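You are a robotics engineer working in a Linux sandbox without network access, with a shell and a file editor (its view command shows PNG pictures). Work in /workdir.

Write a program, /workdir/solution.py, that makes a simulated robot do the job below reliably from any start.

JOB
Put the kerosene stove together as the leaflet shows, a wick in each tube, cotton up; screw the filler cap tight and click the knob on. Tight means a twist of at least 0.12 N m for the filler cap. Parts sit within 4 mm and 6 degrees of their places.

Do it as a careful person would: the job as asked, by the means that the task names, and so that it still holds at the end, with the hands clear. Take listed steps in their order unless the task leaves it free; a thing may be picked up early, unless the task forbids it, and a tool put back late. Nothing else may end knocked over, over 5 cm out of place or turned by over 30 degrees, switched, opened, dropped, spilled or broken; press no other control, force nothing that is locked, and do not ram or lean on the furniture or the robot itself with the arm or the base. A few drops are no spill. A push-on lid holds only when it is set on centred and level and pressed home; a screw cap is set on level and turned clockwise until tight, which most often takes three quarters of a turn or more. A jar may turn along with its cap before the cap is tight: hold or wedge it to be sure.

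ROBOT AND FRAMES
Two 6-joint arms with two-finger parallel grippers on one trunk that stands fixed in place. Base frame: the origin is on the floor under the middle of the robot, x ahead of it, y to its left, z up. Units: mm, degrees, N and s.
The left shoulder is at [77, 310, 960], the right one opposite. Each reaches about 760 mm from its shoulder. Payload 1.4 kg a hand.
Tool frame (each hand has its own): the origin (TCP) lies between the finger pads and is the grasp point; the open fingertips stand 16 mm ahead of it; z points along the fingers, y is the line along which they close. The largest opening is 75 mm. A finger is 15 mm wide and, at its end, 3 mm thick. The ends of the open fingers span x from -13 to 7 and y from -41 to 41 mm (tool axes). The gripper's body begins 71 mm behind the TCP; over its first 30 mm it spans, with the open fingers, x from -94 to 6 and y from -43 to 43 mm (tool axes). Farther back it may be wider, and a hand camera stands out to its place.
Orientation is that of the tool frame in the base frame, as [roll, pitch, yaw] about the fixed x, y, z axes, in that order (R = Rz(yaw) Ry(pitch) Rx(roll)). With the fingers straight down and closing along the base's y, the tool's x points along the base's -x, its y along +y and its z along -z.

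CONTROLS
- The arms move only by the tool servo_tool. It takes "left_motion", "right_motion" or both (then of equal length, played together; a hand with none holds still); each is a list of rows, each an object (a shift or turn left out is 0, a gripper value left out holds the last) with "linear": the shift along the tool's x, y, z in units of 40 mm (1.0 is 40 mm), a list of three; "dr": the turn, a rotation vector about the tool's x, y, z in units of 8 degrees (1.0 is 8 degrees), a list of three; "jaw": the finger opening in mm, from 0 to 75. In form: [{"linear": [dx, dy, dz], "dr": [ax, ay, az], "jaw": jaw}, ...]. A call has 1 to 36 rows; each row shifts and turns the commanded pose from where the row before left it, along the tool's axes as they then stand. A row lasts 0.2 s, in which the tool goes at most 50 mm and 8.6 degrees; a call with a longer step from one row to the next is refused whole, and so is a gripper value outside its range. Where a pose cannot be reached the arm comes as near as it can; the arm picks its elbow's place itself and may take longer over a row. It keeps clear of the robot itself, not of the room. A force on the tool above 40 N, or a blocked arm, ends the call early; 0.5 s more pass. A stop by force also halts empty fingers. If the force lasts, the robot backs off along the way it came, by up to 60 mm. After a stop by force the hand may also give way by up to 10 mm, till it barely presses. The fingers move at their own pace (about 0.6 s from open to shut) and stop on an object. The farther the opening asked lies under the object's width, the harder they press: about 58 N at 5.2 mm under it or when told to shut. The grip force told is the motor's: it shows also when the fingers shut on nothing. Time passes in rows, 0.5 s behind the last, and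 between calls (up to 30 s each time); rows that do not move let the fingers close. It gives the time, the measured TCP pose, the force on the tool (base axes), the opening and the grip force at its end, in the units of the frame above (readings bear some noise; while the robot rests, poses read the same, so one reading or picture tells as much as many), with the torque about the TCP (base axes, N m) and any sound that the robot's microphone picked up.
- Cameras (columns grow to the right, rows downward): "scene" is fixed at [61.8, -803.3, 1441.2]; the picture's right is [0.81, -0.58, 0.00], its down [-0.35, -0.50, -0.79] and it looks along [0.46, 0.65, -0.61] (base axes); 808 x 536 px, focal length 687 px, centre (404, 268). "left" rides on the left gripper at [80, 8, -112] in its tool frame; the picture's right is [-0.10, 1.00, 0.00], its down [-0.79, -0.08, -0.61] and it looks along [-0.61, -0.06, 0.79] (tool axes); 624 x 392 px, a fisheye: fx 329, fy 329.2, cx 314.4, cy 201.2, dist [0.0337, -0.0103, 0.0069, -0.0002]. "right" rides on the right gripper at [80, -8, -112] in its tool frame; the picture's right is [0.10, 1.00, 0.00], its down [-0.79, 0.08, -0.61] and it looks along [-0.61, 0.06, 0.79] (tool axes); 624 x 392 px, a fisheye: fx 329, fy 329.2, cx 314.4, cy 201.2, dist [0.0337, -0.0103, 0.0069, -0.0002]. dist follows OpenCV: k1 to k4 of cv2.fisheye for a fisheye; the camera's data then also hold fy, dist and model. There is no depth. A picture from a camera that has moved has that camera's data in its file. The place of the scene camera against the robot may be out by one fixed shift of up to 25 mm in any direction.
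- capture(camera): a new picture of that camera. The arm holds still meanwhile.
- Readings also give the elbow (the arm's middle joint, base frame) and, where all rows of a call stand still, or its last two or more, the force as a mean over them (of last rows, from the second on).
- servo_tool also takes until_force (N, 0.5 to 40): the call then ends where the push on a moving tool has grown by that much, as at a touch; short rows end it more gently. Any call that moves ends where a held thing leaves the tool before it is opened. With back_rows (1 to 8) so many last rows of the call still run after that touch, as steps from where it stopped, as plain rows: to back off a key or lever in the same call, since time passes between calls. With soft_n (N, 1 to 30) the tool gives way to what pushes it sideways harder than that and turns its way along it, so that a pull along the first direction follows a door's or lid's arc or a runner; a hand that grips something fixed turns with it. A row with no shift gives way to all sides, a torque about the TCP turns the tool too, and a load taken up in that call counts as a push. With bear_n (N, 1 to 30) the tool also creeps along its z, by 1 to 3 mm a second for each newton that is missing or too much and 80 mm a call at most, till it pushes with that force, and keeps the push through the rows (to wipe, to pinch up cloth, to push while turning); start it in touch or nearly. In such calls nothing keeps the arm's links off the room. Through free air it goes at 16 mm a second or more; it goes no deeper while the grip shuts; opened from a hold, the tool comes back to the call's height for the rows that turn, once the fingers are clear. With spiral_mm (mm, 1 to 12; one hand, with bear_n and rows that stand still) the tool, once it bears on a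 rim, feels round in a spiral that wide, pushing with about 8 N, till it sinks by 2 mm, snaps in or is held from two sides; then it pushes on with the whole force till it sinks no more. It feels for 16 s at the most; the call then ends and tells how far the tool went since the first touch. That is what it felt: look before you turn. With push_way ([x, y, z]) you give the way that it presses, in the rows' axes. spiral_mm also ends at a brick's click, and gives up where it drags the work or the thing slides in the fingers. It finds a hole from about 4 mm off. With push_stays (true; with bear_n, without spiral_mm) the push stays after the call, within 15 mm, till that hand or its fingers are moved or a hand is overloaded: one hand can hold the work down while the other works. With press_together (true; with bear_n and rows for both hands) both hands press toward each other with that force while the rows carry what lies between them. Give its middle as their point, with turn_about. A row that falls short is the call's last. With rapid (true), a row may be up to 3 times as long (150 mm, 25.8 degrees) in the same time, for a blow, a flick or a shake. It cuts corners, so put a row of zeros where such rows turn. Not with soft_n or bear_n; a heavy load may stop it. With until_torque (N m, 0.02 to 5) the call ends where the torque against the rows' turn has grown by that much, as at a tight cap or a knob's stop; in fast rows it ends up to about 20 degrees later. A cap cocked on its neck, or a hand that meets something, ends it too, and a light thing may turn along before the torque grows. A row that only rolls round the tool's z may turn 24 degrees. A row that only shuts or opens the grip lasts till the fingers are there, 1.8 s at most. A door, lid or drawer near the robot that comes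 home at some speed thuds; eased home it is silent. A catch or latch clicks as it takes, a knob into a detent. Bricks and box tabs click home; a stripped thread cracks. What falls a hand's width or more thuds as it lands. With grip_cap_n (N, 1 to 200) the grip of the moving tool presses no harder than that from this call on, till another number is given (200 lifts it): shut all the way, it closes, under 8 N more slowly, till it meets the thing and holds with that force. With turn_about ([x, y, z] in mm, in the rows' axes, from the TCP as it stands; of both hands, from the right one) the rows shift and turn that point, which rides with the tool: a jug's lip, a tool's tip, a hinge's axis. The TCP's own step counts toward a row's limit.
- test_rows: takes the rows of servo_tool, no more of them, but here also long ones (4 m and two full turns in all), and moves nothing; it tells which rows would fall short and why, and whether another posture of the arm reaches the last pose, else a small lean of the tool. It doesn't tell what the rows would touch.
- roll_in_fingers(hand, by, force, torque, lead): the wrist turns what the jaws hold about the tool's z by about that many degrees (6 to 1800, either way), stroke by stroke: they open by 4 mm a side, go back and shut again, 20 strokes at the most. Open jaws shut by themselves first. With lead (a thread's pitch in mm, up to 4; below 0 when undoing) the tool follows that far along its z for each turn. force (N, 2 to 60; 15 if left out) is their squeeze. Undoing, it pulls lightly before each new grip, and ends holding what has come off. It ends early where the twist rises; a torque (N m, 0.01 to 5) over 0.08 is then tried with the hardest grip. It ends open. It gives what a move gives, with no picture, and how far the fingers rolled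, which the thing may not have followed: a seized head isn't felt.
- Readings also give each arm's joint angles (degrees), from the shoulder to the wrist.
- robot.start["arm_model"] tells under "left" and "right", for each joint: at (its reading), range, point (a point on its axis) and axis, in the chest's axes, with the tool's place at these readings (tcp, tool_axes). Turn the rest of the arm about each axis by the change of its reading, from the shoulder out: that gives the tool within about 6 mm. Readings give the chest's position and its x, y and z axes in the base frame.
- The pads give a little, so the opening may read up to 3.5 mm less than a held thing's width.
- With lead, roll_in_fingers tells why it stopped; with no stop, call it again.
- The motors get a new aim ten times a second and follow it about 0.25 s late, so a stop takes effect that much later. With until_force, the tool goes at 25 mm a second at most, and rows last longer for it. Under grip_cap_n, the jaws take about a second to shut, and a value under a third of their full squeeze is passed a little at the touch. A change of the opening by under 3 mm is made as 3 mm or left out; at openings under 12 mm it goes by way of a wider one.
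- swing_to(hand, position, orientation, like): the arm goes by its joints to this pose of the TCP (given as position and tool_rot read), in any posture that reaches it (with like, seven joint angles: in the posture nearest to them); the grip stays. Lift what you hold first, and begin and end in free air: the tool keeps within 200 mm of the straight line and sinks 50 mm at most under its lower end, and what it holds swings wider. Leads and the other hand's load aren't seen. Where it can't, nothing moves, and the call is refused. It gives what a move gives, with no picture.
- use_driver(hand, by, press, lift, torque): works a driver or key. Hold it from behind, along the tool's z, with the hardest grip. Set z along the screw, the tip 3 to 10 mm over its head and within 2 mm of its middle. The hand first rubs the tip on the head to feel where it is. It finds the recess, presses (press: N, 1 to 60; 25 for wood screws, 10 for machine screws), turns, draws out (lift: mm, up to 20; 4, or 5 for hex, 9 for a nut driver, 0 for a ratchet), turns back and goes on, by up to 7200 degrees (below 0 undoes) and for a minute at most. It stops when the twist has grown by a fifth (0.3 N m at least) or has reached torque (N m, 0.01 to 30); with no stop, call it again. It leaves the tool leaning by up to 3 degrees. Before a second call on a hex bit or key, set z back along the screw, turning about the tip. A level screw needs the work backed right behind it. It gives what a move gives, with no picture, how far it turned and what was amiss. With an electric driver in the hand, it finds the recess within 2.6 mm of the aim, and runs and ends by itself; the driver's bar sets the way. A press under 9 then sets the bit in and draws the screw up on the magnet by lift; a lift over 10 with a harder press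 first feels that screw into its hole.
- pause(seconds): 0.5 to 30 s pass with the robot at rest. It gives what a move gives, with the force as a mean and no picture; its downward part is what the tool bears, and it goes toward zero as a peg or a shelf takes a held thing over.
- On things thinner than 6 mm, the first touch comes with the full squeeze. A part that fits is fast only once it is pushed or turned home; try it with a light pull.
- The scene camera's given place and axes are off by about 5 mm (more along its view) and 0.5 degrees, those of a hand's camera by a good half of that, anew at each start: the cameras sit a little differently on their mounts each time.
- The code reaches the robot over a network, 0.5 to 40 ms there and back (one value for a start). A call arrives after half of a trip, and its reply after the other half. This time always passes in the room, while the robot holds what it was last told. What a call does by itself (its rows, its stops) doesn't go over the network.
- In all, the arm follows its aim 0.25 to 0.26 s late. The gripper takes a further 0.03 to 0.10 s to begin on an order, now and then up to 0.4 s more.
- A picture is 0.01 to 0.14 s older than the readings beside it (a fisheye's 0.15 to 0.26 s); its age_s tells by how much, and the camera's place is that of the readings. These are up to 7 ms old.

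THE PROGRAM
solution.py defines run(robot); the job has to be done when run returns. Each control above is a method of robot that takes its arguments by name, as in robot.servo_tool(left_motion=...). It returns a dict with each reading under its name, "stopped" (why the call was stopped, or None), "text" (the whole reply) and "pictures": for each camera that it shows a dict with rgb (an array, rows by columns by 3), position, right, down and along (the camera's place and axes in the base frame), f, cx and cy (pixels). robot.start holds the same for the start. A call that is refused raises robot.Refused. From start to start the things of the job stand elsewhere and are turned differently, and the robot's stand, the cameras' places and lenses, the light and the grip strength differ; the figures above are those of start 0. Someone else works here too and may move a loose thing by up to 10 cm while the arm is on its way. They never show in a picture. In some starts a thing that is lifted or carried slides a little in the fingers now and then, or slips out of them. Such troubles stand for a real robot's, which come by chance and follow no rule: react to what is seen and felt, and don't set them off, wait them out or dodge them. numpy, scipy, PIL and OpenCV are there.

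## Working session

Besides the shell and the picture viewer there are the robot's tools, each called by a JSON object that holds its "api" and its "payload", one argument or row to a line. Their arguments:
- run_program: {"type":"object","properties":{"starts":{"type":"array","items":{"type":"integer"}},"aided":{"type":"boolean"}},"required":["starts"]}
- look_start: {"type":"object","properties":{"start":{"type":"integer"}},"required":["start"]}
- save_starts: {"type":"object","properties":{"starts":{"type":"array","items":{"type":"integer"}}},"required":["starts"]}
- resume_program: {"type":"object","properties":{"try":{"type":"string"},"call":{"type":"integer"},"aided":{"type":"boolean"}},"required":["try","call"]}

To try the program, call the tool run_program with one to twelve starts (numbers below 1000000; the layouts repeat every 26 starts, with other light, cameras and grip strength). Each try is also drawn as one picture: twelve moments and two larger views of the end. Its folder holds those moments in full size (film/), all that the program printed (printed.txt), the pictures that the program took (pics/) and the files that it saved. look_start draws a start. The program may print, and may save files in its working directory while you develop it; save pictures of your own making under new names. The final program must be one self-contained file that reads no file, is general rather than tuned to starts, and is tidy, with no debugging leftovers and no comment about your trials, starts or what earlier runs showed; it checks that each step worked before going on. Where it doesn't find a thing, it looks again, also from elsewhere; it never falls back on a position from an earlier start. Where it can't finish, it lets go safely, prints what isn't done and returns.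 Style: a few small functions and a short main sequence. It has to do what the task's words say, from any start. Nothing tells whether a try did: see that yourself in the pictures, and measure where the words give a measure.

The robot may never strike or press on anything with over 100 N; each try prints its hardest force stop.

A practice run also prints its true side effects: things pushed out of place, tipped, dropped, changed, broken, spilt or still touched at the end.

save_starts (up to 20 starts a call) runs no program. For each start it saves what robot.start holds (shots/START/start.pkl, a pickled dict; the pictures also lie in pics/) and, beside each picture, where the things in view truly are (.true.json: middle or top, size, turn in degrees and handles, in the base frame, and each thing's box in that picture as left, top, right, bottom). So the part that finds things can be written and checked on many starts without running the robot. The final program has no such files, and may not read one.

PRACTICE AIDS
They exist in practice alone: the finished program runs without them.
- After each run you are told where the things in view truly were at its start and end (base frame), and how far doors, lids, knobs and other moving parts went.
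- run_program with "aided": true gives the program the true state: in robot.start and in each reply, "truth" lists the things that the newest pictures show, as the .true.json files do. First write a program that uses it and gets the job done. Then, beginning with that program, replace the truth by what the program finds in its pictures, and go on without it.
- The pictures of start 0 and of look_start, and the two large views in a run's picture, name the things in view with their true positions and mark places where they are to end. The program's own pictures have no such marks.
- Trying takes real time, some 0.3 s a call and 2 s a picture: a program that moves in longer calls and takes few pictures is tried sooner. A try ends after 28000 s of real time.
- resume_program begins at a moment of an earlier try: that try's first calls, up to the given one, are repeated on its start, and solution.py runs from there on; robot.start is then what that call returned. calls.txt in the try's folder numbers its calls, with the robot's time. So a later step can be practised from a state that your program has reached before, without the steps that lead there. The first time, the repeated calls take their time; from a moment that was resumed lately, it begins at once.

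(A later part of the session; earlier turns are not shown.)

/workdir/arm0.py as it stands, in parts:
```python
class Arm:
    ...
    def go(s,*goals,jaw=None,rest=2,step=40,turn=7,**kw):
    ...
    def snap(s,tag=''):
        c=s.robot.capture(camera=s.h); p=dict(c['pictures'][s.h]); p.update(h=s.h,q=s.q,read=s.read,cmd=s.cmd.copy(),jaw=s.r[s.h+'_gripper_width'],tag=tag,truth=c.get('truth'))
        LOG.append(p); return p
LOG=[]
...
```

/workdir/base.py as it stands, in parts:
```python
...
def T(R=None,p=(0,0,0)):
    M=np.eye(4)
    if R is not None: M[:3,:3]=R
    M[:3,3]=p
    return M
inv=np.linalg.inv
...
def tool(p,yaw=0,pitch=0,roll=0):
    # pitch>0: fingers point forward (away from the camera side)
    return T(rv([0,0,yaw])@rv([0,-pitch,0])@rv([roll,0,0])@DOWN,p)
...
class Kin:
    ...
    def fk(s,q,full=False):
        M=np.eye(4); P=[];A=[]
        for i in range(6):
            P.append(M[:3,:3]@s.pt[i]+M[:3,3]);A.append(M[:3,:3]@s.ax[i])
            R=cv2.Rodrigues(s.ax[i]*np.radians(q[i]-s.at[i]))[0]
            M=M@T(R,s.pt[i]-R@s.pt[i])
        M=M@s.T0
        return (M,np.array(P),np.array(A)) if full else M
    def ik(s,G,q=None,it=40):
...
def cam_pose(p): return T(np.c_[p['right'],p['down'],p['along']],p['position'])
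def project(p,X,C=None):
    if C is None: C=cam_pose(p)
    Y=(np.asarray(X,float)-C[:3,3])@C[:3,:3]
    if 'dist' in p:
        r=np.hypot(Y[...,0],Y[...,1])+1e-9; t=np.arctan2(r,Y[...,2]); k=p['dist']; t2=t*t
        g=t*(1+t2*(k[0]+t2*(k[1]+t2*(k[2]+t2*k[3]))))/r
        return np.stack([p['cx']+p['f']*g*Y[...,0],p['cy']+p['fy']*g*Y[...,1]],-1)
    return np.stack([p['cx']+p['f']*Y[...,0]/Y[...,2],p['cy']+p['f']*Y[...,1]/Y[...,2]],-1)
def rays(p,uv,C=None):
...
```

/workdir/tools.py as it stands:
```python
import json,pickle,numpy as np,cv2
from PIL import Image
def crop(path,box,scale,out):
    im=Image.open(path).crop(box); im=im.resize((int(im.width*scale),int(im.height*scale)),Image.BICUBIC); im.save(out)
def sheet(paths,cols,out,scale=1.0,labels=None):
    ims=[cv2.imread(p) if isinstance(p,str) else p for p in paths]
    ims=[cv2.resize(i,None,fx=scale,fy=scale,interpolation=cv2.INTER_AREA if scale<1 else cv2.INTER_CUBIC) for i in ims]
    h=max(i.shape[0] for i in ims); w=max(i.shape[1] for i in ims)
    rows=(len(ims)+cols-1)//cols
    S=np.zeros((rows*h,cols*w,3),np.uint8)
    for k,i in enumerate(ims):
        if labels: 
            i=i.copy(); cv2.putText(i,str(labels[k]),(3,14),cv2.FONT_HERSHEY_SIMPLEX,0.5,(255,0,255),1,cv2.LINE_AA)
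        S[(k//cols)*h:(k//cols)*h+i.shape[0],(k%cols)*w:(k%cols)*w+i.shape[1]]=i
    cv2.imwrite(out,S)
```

```bash
cd /workdir; python3 -c "
from tools import *
L=pickle.load(open('runs/005_start24/log.pkl','rb'))
print(len(L))
I=[0,1,7,8,9,10,11,12,13,14,15,16]
sheet([L[i]['rgb'][::-1,::-1,::-1].copy() for i in I],3,'v/c.png',1.0,[L[i]['tag'] for i in I])
I=[18,19,24,28,29,30,33,34,35,36,39,42]
sheet([L[i]['rgb'][::-1,::-1,::-1].copy() for i in I],3,'v/d.png',1.0,[str(i)+L[i]['tag'] for i in I])
for i,p in enumerate(L):
    s=[t['centre'] for t in p['truth'] if t['name']=='stove tank']
    print(i,p['tag'],s,end='; ')
"; grep -A3 'left hand out' runs/005_start24/printed.txt | cut -c1-400
```

```text
44
0 r0 [[483.0, -80.0, 855.0]]; 1 r1 [[483.0, -80.0, 855.0]]; 2 r2 [[483.0, -80.0, 855.0]]; 3 r3 [[483.0, -80.0, 855.0]]; 4 r4 [[483.0, -80.0, 855.0]]; 5 r5 [[483.0, -80.0, 855.0]]; 6 r6 [[483.0, -80.0, 855.0]]; 7 r7 [[483.0, -80.0, 855.0]]; 8 r8 [[483.0, -80.0, 855.0]]; 9 r9 [[483.0, -80.0, 855.0]]; 10 r10 [[483.0, -80.0, 855.0]]; 11 r11 [[483.0, -80.0, 855.0]]; 12 r12 []; 13 r13 [[482.0, -78.0, 855.0]]; 14 r14 []; 15 r15 []; 16 r16 []; 17 r17 []; 18 p0 []; 19 p1 []; 20 p2 [[479.0, -78.0, 855.0]]; 21 p3 [[479.0, -78.0, 855.0]]; 22 p4 [[479.0, -78.0, 855.0]]; 23 p5 [[479.0, -78.0, 855.0]]; 24 p6 []; 25 p7 []; 26 p8 []; 27 p9 [[479.0, -78.0, 855.0]]; 28 l0 [[479.0, -78.0, 855.0]]; 29 l1 []; 30 l2 []; 31 l3 [[479.0, -78.0, 855.0]]; 32 l4 [[479.0, -78.0, 855.0]]; 33 l5 []; 34 l6 []; 35 l7 []; 36 l8 []; 37 l9 []; 38 l10 []; 39 l11 [[479.0, -78.0, 855.0]]; 40 l12 [[479.0, -78.0, 855.0]]; 41 l13 [[479.0, -78.0, 855.0]]; 42 l14 [[479.0, -78.0, 855.0]]; 43 l15 [[479.0, -78.0, 855.0]]; left hand out of reach, approached as far as the arm can: row 2 (row 2: the arm is stretched; short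 by
UNREACHABLE [ 450.  -60. 1000.] 35.30490224362735 [42.7 50.9 31.7 76.2 90.7  2.6]
UNREACHABLE [ 520. -100.  990.] 104.18220958216047 [ 41.4  58.   27.1  76.   86.9 -18. ]
```

View /workdir/v/c.png

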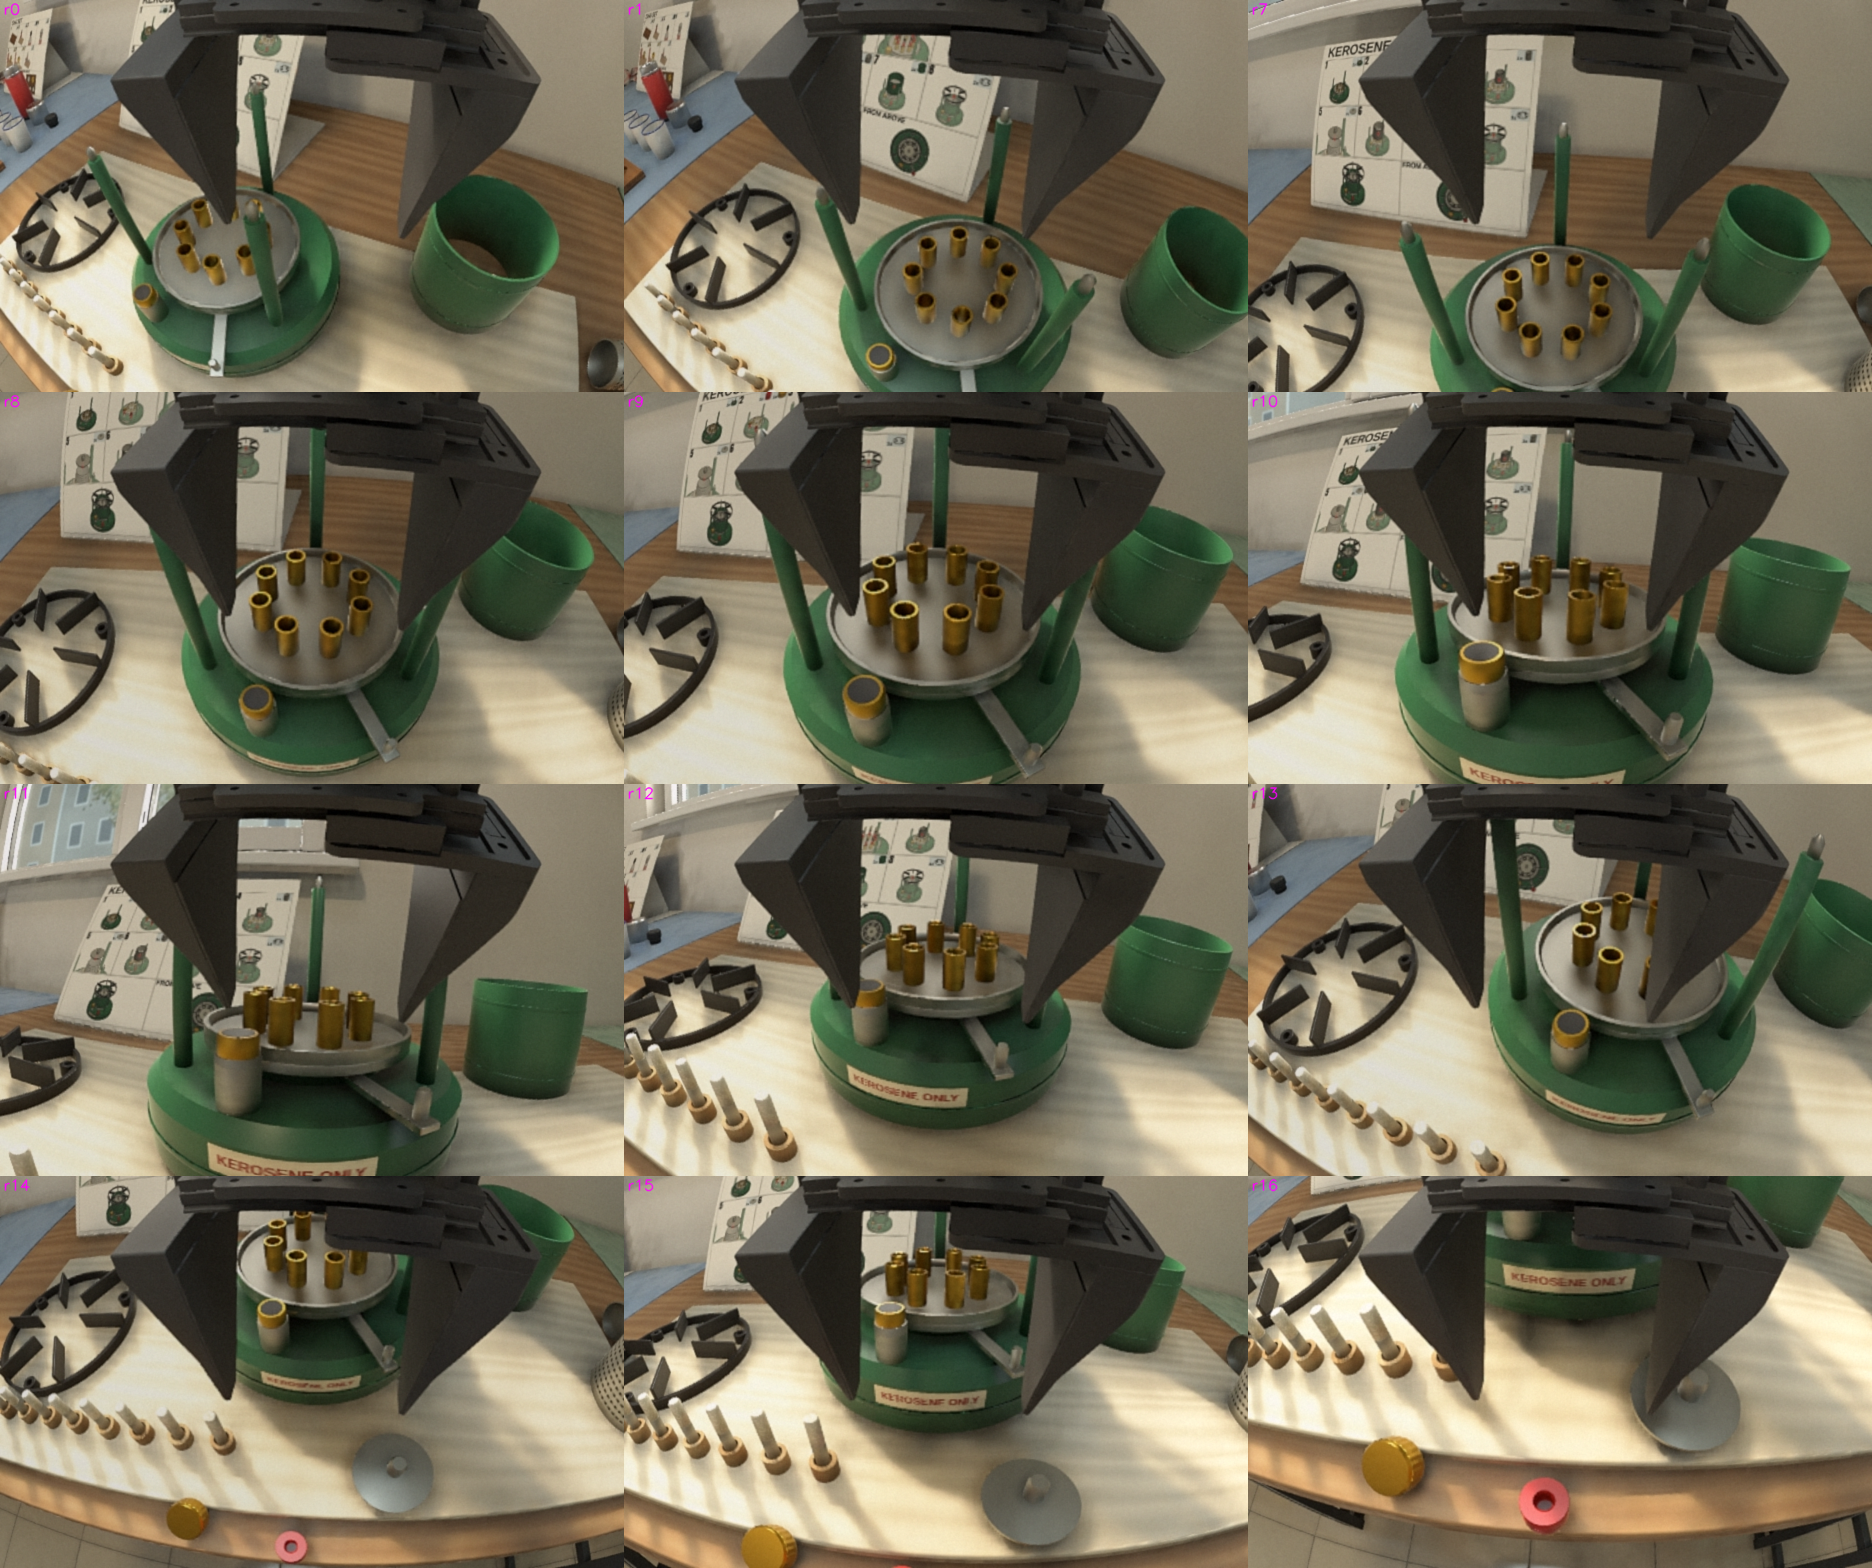

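View /workdir/v/d.png

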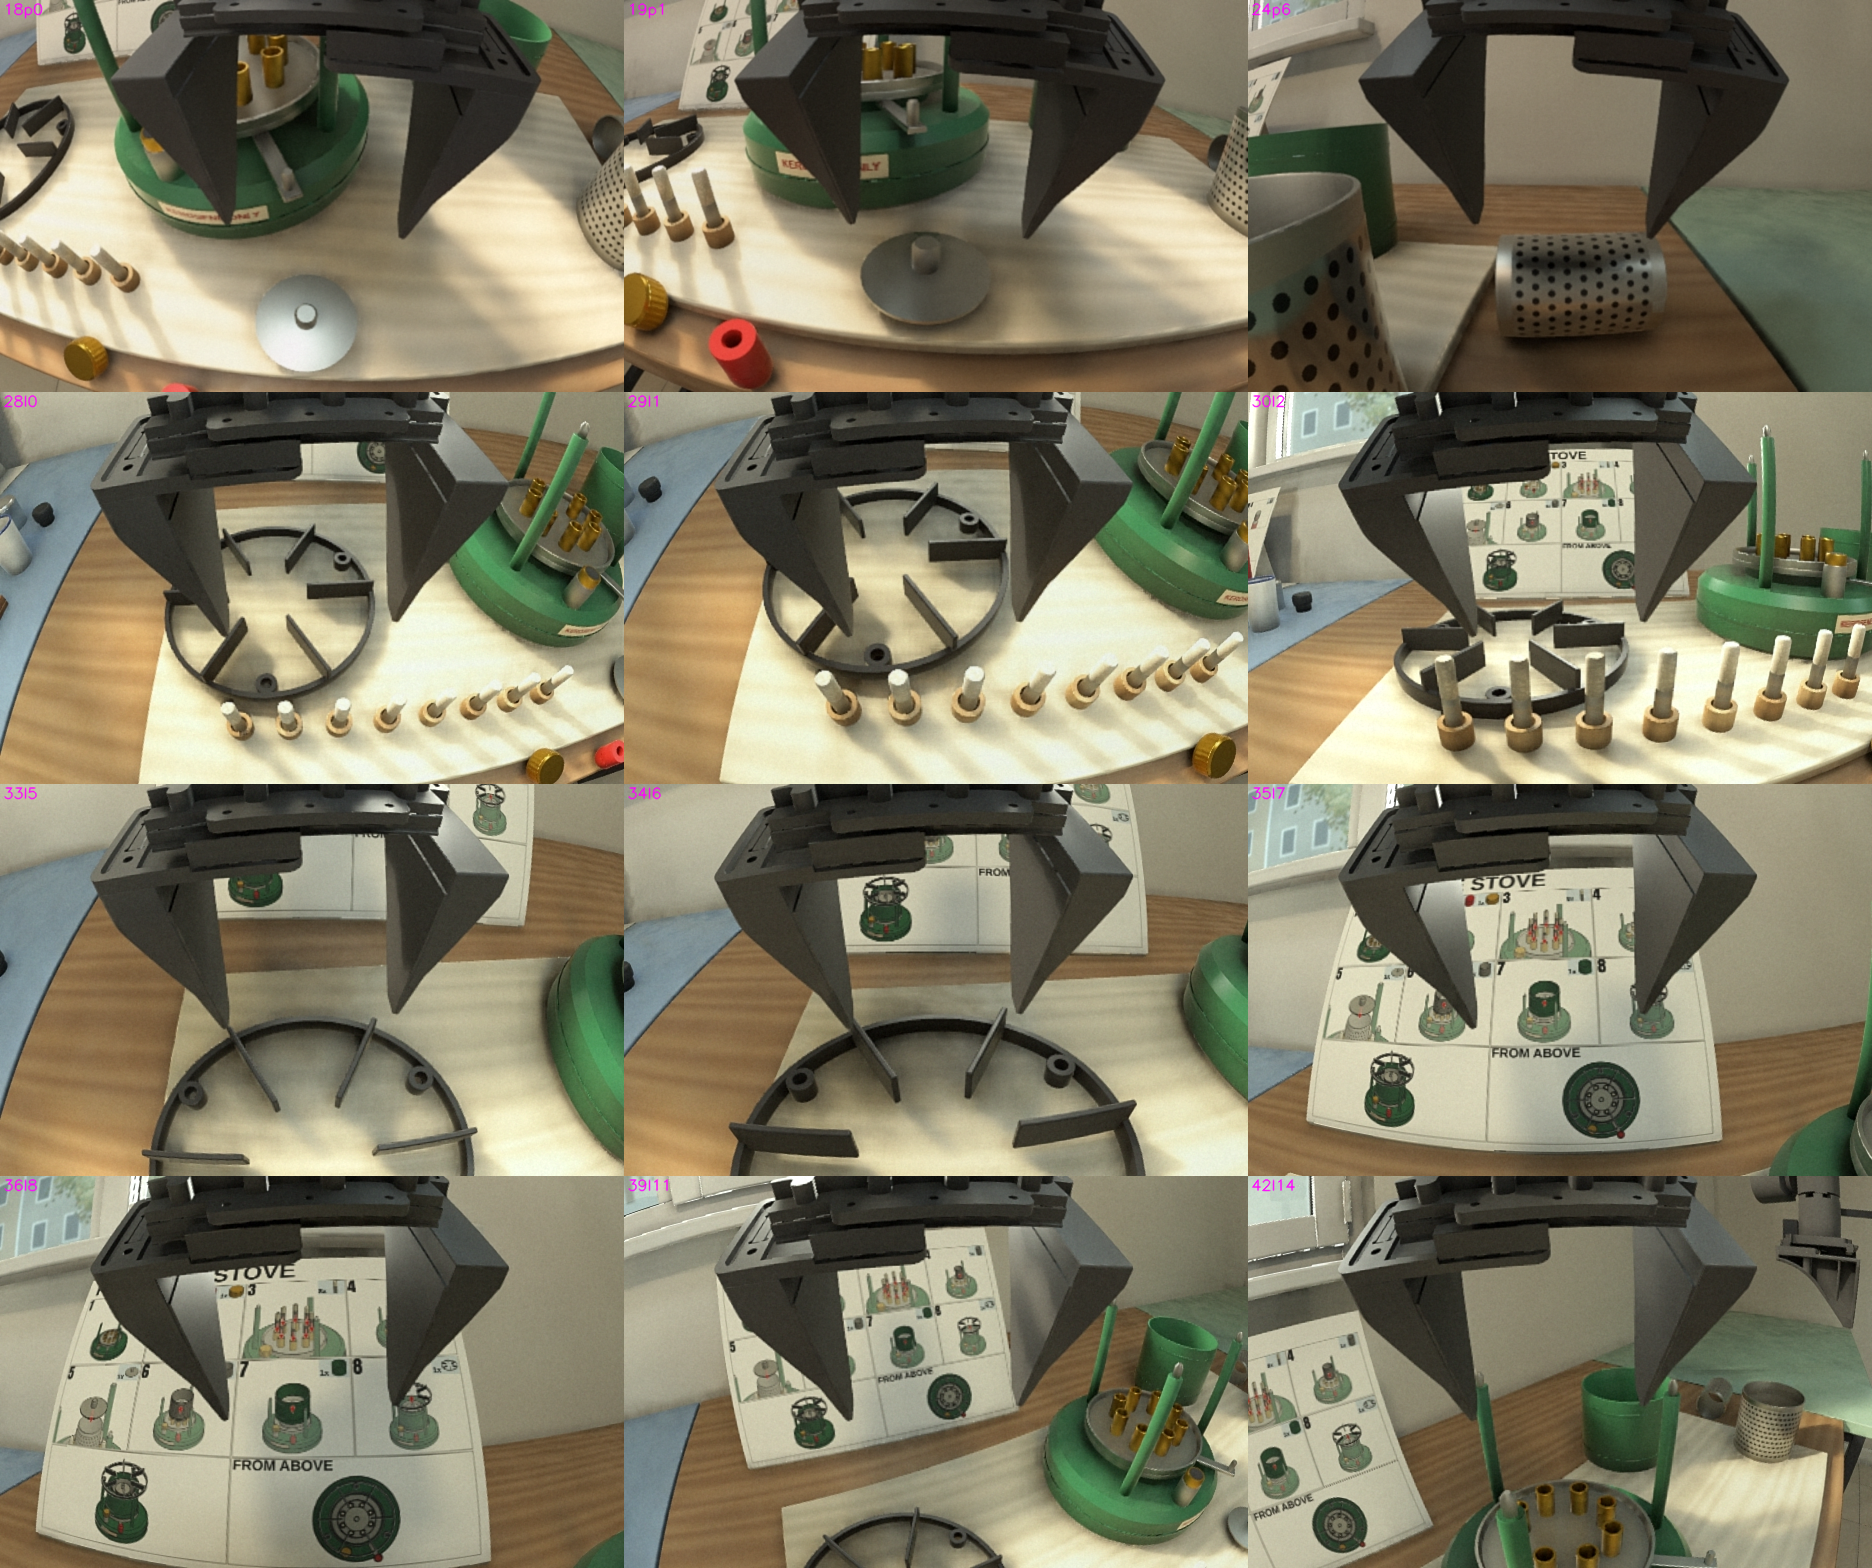

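```bash
cd /workdir; cat >> tools.py <<'E'
def up(p): return np.ascontiguousarray(p['rgb'][::-1,::-1,::-1])
def zoom(im,box,s): return cv2.resize(im[box[1]:box[3],box[0]:box[2]],None,fx=s,fy=s,interpolation=cv2.INTER_CUBIC)
E
python3 -c "
from tools import *
L=pickle.load(open('runs/005_start24/log.pkl','rb'))
sheet([zoom(up(L[36]),(40,170,490,390),2),zoom(up(L[35]),(170,90,470,240),3),zoom(up(L[10]),(160,140,460,380),3),zoom(up(L[24]),(200,200,500,380),3),zoom(up(L[30]),(170,230,395,370),4),zoom(up(L[19]),(0,220,380,392),2.3)],2,'v/c.png')
"
```

```text
(no output)
```

View /workdir/v/c.png

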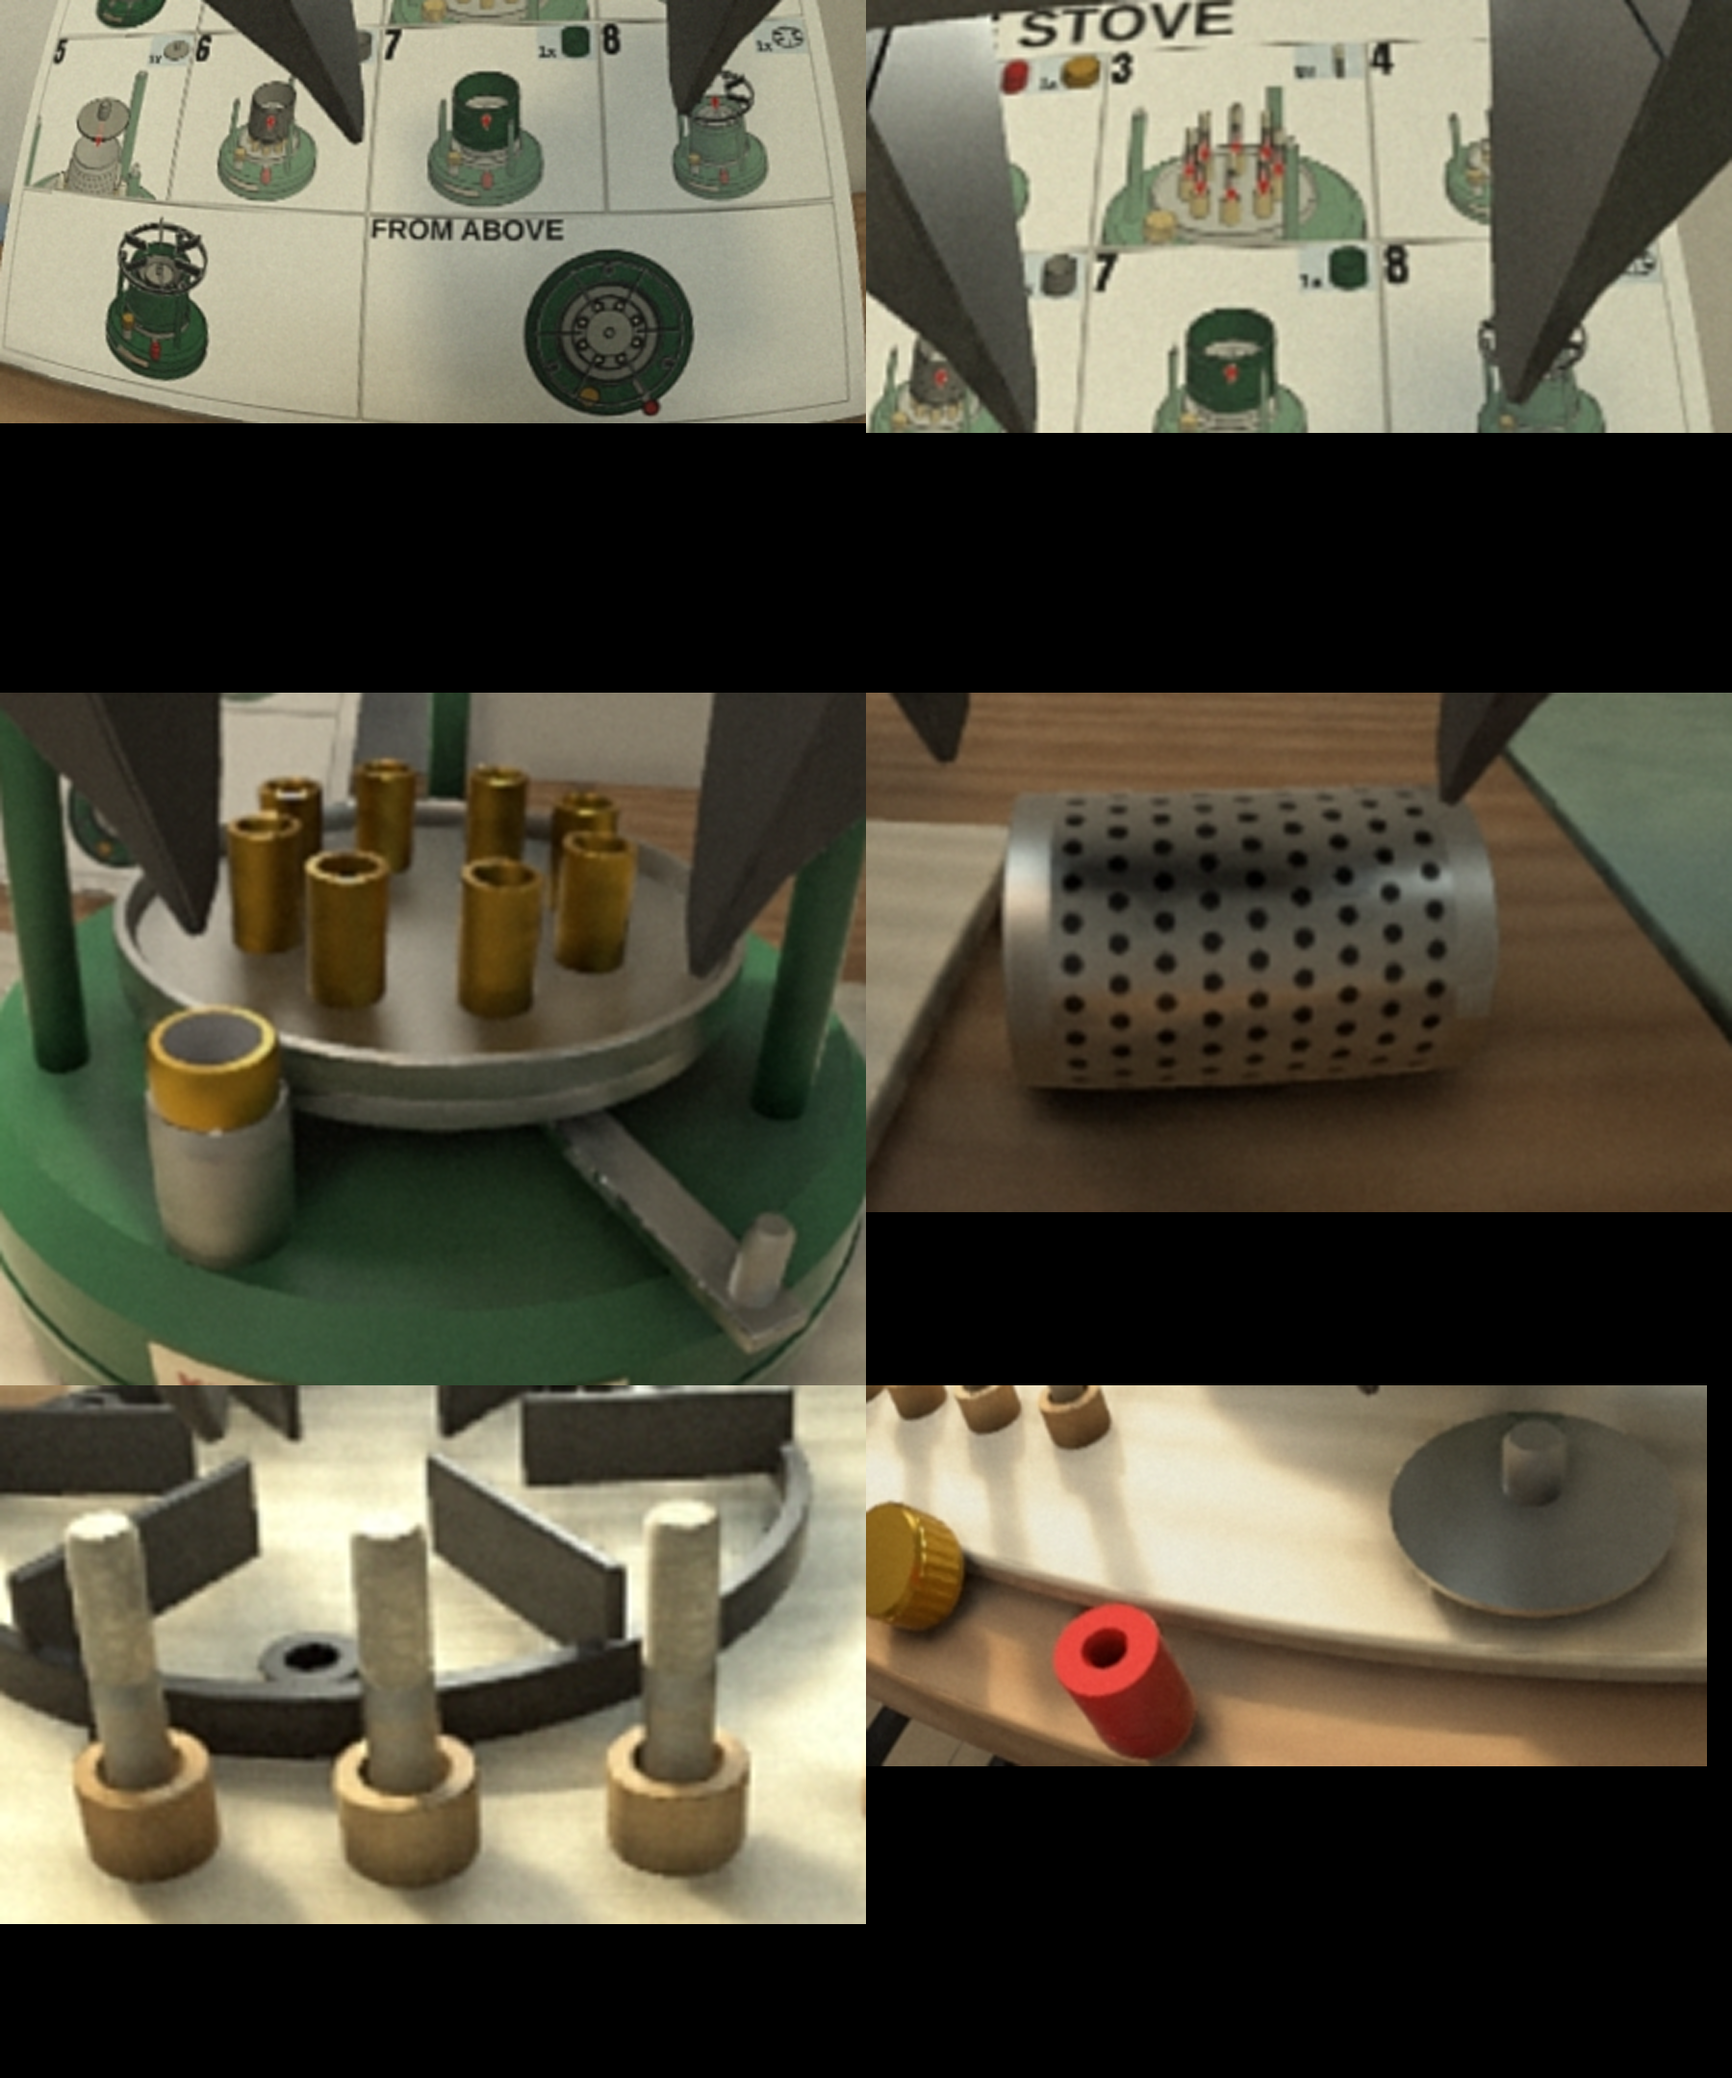

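```bash
cd /workdir
cat > t2.py <<'E'
from base import *
from scipy.optimize import least_squares
p=pickle.load(open('shots/0/start.pkl','rb'))['pictures']['scene']
def px(u,v): return np.array([230+(u+.5)/4.5-.5,150+(v+.5)/4.5-.5])
names='cx cy Rp zs zf Rt zt zp nx ny zn zc zb px py zpin zlev'.split()
x0=np.array([585,-130,88,198,60,41,115,88,-75,40,110,100,60,-100,-55,90,72.])
def f(x):
    d=dict(zip(names,x)); c=np.array([d['cx'],d['cy'],752])
    pol=lambda r,a,z:c+[r*np.cos(np.radians(a)),r*np.sin(np.radians(a)),z]
    O=[(pol(d['Rp'],0,207),(1150,35)),(pol(d['Rp'],240,207),(968,268)),(pol(d['Rp'],120,207),(672,60)),
     (pol(d['Rp'],0,d['zs']),(1148,65)),(pol(d['Rp'],240,d['zs']),(968,302)),(pol(d['Rp'],120,d['zs']),(674,92)),(pol(d['Rp'],240,d['zf']),(958,668)),(pol(d['Rp'],120,d['zf']),(685,436))]
    for a,uv in zip((67.5,112.5,157.5,202.5,292.5,337.5),((895,322),(822,350),(808,400),(862,443),(1030,421),(1040,368))): O.append((pol(d['Rt'],a,d['zt']),uv))
    O.append((pol(d['Rt'],202.5,d['zp']),(860,516)))
    O+=[(c+[d['nx'],d['ny'],d['zn']],(653,458)),(c+[d['nx'],d['ny'],d['zc']],(653,488)),(c+[d['nx'],d['ny'],d['zf']],(653,552)),(c+[d['px'],d['py'],d['zpin']],(752,650)),(c+[d['px'],d['py'],d['zlev']],(750,688))]
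    return np.r_[np.concatenate([project(p,X)-px(*uv) for X,uv in O]),(x-x0)*0.005,(d['py']/d['px']-np.tan(np.radians(30)))*50]
r=least_squares(f,x0); print(dict(zip(names,r.x.round(1).tolist())),np.abs(r.fun).max())
E
python3 t2.py
```

```text
{'cx': 588.1, 'cy': -145.0, 'Rp': 89.1, 'zs': 195.6, 'zf': 57.7, 'Rt': 39.5, 'zt': 105.3, 'zp': 76.2, 'nx': -89.2, 'ny': 28.2, 'zn': 96.4, 'zc': 84.2, 'zb': 60.0, 'px': -116.9, 'py': -67.5, 'zpin': 93.3, 'zlev': 78.3} 1.1666307664331157
```

```bash
cd /workdir; cat > exp3.py <<'E'
def run(robot):
    np.set_printoptions(precision=1,suppress=True,linewidth=150)
    rng=np.random.default_rng(int(robot.start['left_position'][0]*10))
    A={h:Arm(robot,h) for h in ('right','left')}
    tr=robot.start['truth']
    w=[t['centre'] for t in tr if t['name']=='stove wick']
    S=np.array([w[0][0]+160,max(x[1] for x in w)-335,752.])
    print(S)
    park={'left':tool([250,420,1000]),'right':tool([250,-450,1000])}
    for h in A: A[h].go(park[h])
    for h in A:
        a=A[h]; sg=1 if h=='left' else -1
        G0=tool(S+[-190,sg*20,190],-sg*12,8)
        a.go(T(G0[:3,:3],G0[:3,3]+[0,0,40]),G0)
        for j in (75,50,25,10,0):
            a.go(jaw=j,rest=5); a.snap('jaw')
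        a.go(jaw=75,rest=4)
        q0,_=a.kin.ik(G0,a.q)
        if h=='right':
          for j in range(6):
            for d in (4,3,2,1,0,-2,-4,-3,-2,-1,0):
                q=q0.copy(); q[j]+=d*(0.5 if j<3 else 1)
                a.go(a.kin.fk(q)); a.snap(f'j{j} {d}')
        n=0
        while n<24:
            if n<14: G=tool(S+[rng.uniform(-240,-180),rng.uniform(-100,100),rng.uniform(140,230)],rng.uniform(-35,35),rng.uniform(0,30),rng.uniform(-12,12))
            else: G=tool(S+[rng.uniform(-150,0),rng.uniform(-80,80),rng.uniform(245,270)],rng.uniform(-45,45),rng.uniform(15,35),rng.uniform(-12,12))
            if a.kin.ik(G,q0)[1]>0.5: continue
            if n==14: a.go(tool(S+[-200,0,250],0,25))
            a.go(G); a.snap('rand'); n+=1
        a.go(tool(S+[-220,0,250],0,20),park[h])
    # look at each other's gripper
    A['right'].go(tool([300,-60,1000],0,0))
    for k,(G,jaw) in enumerate([(tool([300,110,990],-90,50),75),(tool([300,110,990],-90,50),0),(tool([340,110,1000],-100,55),75)]):
        A['right'].go(jaw=jaw,rest=5); A['left'].go(G); p=A['left'].snap('other'); p['other']=A['right'].read
    pickle.dump(LOG,open('log.pkl','wb'))
E
cat base.py arm0.py exp3.py > solution.py
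```

```text
(no output)
```

{"api": "run_program", "payload": {
  "starts": [8],
  "aided": true
}}

```text
start 8: the program ran to its end; ended at 231 s after 268 calls; force stops 0; side effects: none; picture: runs/006_start8/film.png
truly, at the start (base frame, mm): stove wick middle [325.0, 305.0, 778.0], turned -90.0 degrees; stove wick middle [325.0, 267.0, 778.0], turned -90.0 degrees; stove wick middle [325.0, 229.0, 778.0], turned -90.0 degrees; stove wick middle [325.0, 191.0, 778.0], turned -90.0 degrees; stove wick middle [325.0, 153.0, 778.0], turned -90.0 degrees; stove wick middle [325.0, 115.0, 778.0], turned -90.0 degrees; stove wick middle [325.0, 77.0, 778.0], turned -90.0 degrees; stove wick middle [325.0, 39.0, 778.0], turned -90.0 degrees; inner burner sleeve middle [385.0, -442.0, 796.0], turned 26.0 degrees; outer burner sleeve middle [335.0, -311.0, 800.0], turned 28.0 degrees; heat shield middle [593.0, -283.0, 808.0], turned -169.0 degrees; flame spreader middle [274.0, -177.0, 766.0], turned 61.0 degrees; pan support middle [507.0, 285.0, 765.0], turned 155.0 degrees; filler cap middle [280.0, 113.0, 761.0], turned 163.0 degrees; lever knob middle [323.0, 2.0, 763.0], turned -49.0 degrees; stove tank middle [483.0, -30.0, 855.0], turned -90.0 degrees
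truly, at the end (base frame, mm): stove wick middle [325.0, 305.0, 778.0], turned -90.0 degrees; stove wick middle [325.0, 267.0, 778.0], turned -90.0 degrees; stove wick middle [325.0, 229.0, 778.0], turned -90.0 degrees; stove wick middle [325.0, 191.0, 778.0], turned -90.0 degrees; stove wick middle [325.0, 153.0, 778.0], turned -90.0 degrees; stove wick middle [325.0, 115.0, 778.0], turned -90.0 degrees; stove wick middle [325.0, 77.0, 778.0], turned -90.0 degrees; stove wick middle [325.0, 39.0, 778.0], turned -90.0 degrees; inner burner sleeve middle [385.0, -442.0, 796.0], turned 26.0 degrees; outer burner sleeve middle [335.0, -311.0, 800.0], turned 28.0 degrees; heat shield middle [593.0, -283.0, 808.0], turned -169.0 degrees; flame spreader middle [274.0, -177.0, 766.0], turned 61.0 degrees; pan support middle [507.0, 285.0, 765.0], turned 155.0 degrees; filler cap middle [280.0, 113.0, 761.0], turned 163.0 degrees; lever knob middle [323.0, 2.0, 763.0], turned -49.0 degrees; stove tank middle [483.0, -30.0, 855.0], turned -90.0 degrees
[485. -30. 752.]
```

```bash
cd /workdir; python3 -c "
from tools import *
L=pickle.load(open('runs/006_start8/log.pkl','rb'))
print(len(L),[ (i,p['jaw']) for i,p in enumerate(L) if p['tag']=='jaw'])
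def g(i): return np.uint8(255*(up(L[i])/255.)**0.6)
sheet([zoom(g(0),(70,0,570,260),1.9),zoom(g(4),(70,0,570,260),1.9),zoom(g(-3),(70,130,570,392),1.9),zoom(g(-1),(70,130,570,392),1.9)],2,'v/c.png')
sheet([g(-3),g(-2),g(-1)],3,'v/d.png')
"
```

```text
127 [(0, 75.0), (1, 50.0), (2, 25.1), (3, 9.9), (4, 0.0), (95, 75.0), (96, 50.0), (97, 25.1), (98, 9.9), (99, 0.0)]
```

View /workdir/v/c.png

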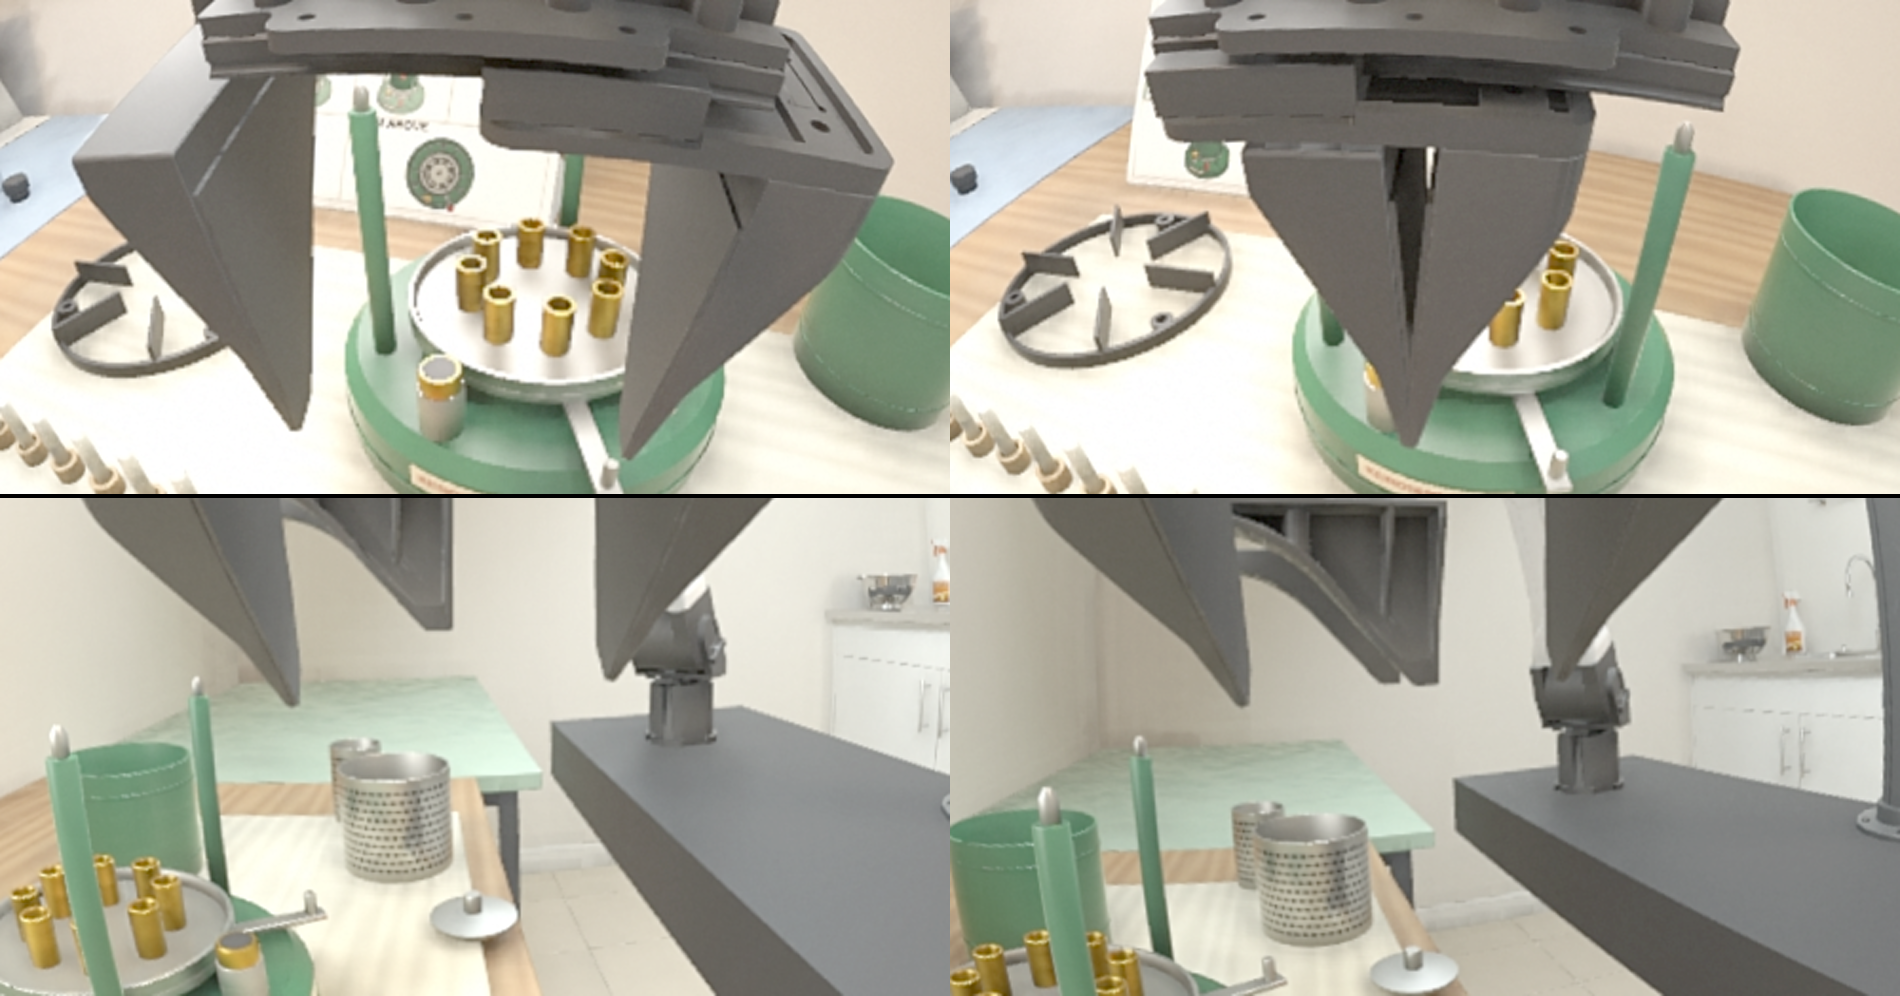

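```bash
cd /workdir; cat > t3.py <<'E'
from base import *
L=pickle.load(open('runs/006_start8/log.pkl','rb'))
np.set_printoptions(precision=1,suppress=True)
p=L[0]; M=inv(p['read'])@cam_pose(p); print(M[:3,3])
def px(u,v): return np.array([623-(70+(u+.5)/1.9-.5),391-((v+.5)/1.9-.5)])
def tri(a,b,sg):
    d1=rays(p,px(*a),M); d2=rays(p,px(b[0]-950,b[1]),M)
    o1=M[:3,3]-[0,sg*37.5,0]; o2=M[:3,3]
    t=np.linalg.lstsq(np.c_[d1,-d2],o2-o1,rcond=None)[0]
    return (o1+t[0]*d1+o2+t[1]*d2)/2, np.linalg.norm(o1+t[0]*d1-o2-t[1]*d2)
for a,b in [((291,429),(1403,443)),((76,160),(1245,150)),((100,215),(1252,200)),((268,383),(1388,385)),((177,153),(1383,150)),((194,196),(1395,190))]: print(tri(a,b,1))
for a,b in [((632,458),(1417,443)),((660,415),(1440,385)),((848,252),(1572,225)),((880,195),(1583,160)),((765,180),(1437,150)),((482,120),(1166,125)),((485,68),(1147,70))]: print(tri(a,b,-1))
# side view of the other gripper: points on its y=+-41 planes
p=L[-3]; C=inv(p['other'])@cam_pose(p)
def px2(u,v,ox=0): return np.array([623-(70+(u-ox+.5)/1.9-.5),391-(130+(v-498+.5)/1.9-.5)])
def onY(uv,y):
    d=rays(p,uv,C); return C[:3,3]+d*(y-C[1,3])/d[1]
print(C[:3,3])
for uv in [(452,629),(428,630),(380,572),(330,520),(452,505)]: print(onY(px2(*uv),39))
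import tools
tools.sheet([np.uint8(255*(tools.zoom(tools.up(L[i]),(180,0,440,220),3)/255.)**0.5) for i in (-3,-1)],2,'v/c.png')
E
python3 t3.py
```

```text
[  79.8   -7.7 -111.9]
(array([ 9.9, -0.4,  8.7]), np.float64(0.3489181202219427))
(array([  9.8,  21.3, -65.3]), np.float64(0.45829019552328654))
(array([  7.9,  22.7, -53.7]), np.float64(2.556545394549158))
(array([ 5.4,  3.1, -4.6]), np.float64(2.7023521940940074))
(array([  9.9,   2.1, -65.9]), np.float64(0.6351300154880074))
(array([ 11.5,   0.4, -59.8]), np.float64(1.7626771916616133))
(array([ 9.5, -3.5,  9.2]), np.float64(0.6539188055712233))
(array([ 4. , -7.4, -3.4]), np.float64(3.6702342683922846))
(array([  8.6, -25. , -55.1]), np.float64(0.2874279081061581))
(array([ 10.2, -24.1, -67.6]), np.float64(0.46680445333246023))
(array([ 11. ,  -5.1, -67.4]), np.float64(0.046897983288659094))
(array([  7.4,  33.4, -69.1]), np.float64(1.1001397388962442))
(array([  9.3,  33.1, -78.3]), np.float64(0.06616221401308546))
[ -9.5 308.7   2.3]
[ 5.1 39.  19.7]
[-5.3 39.  19.4]
[-24.1  39.   -7.2]
[-44.2  39.  -31.4]
[  9.1  39.  -33.9]
```

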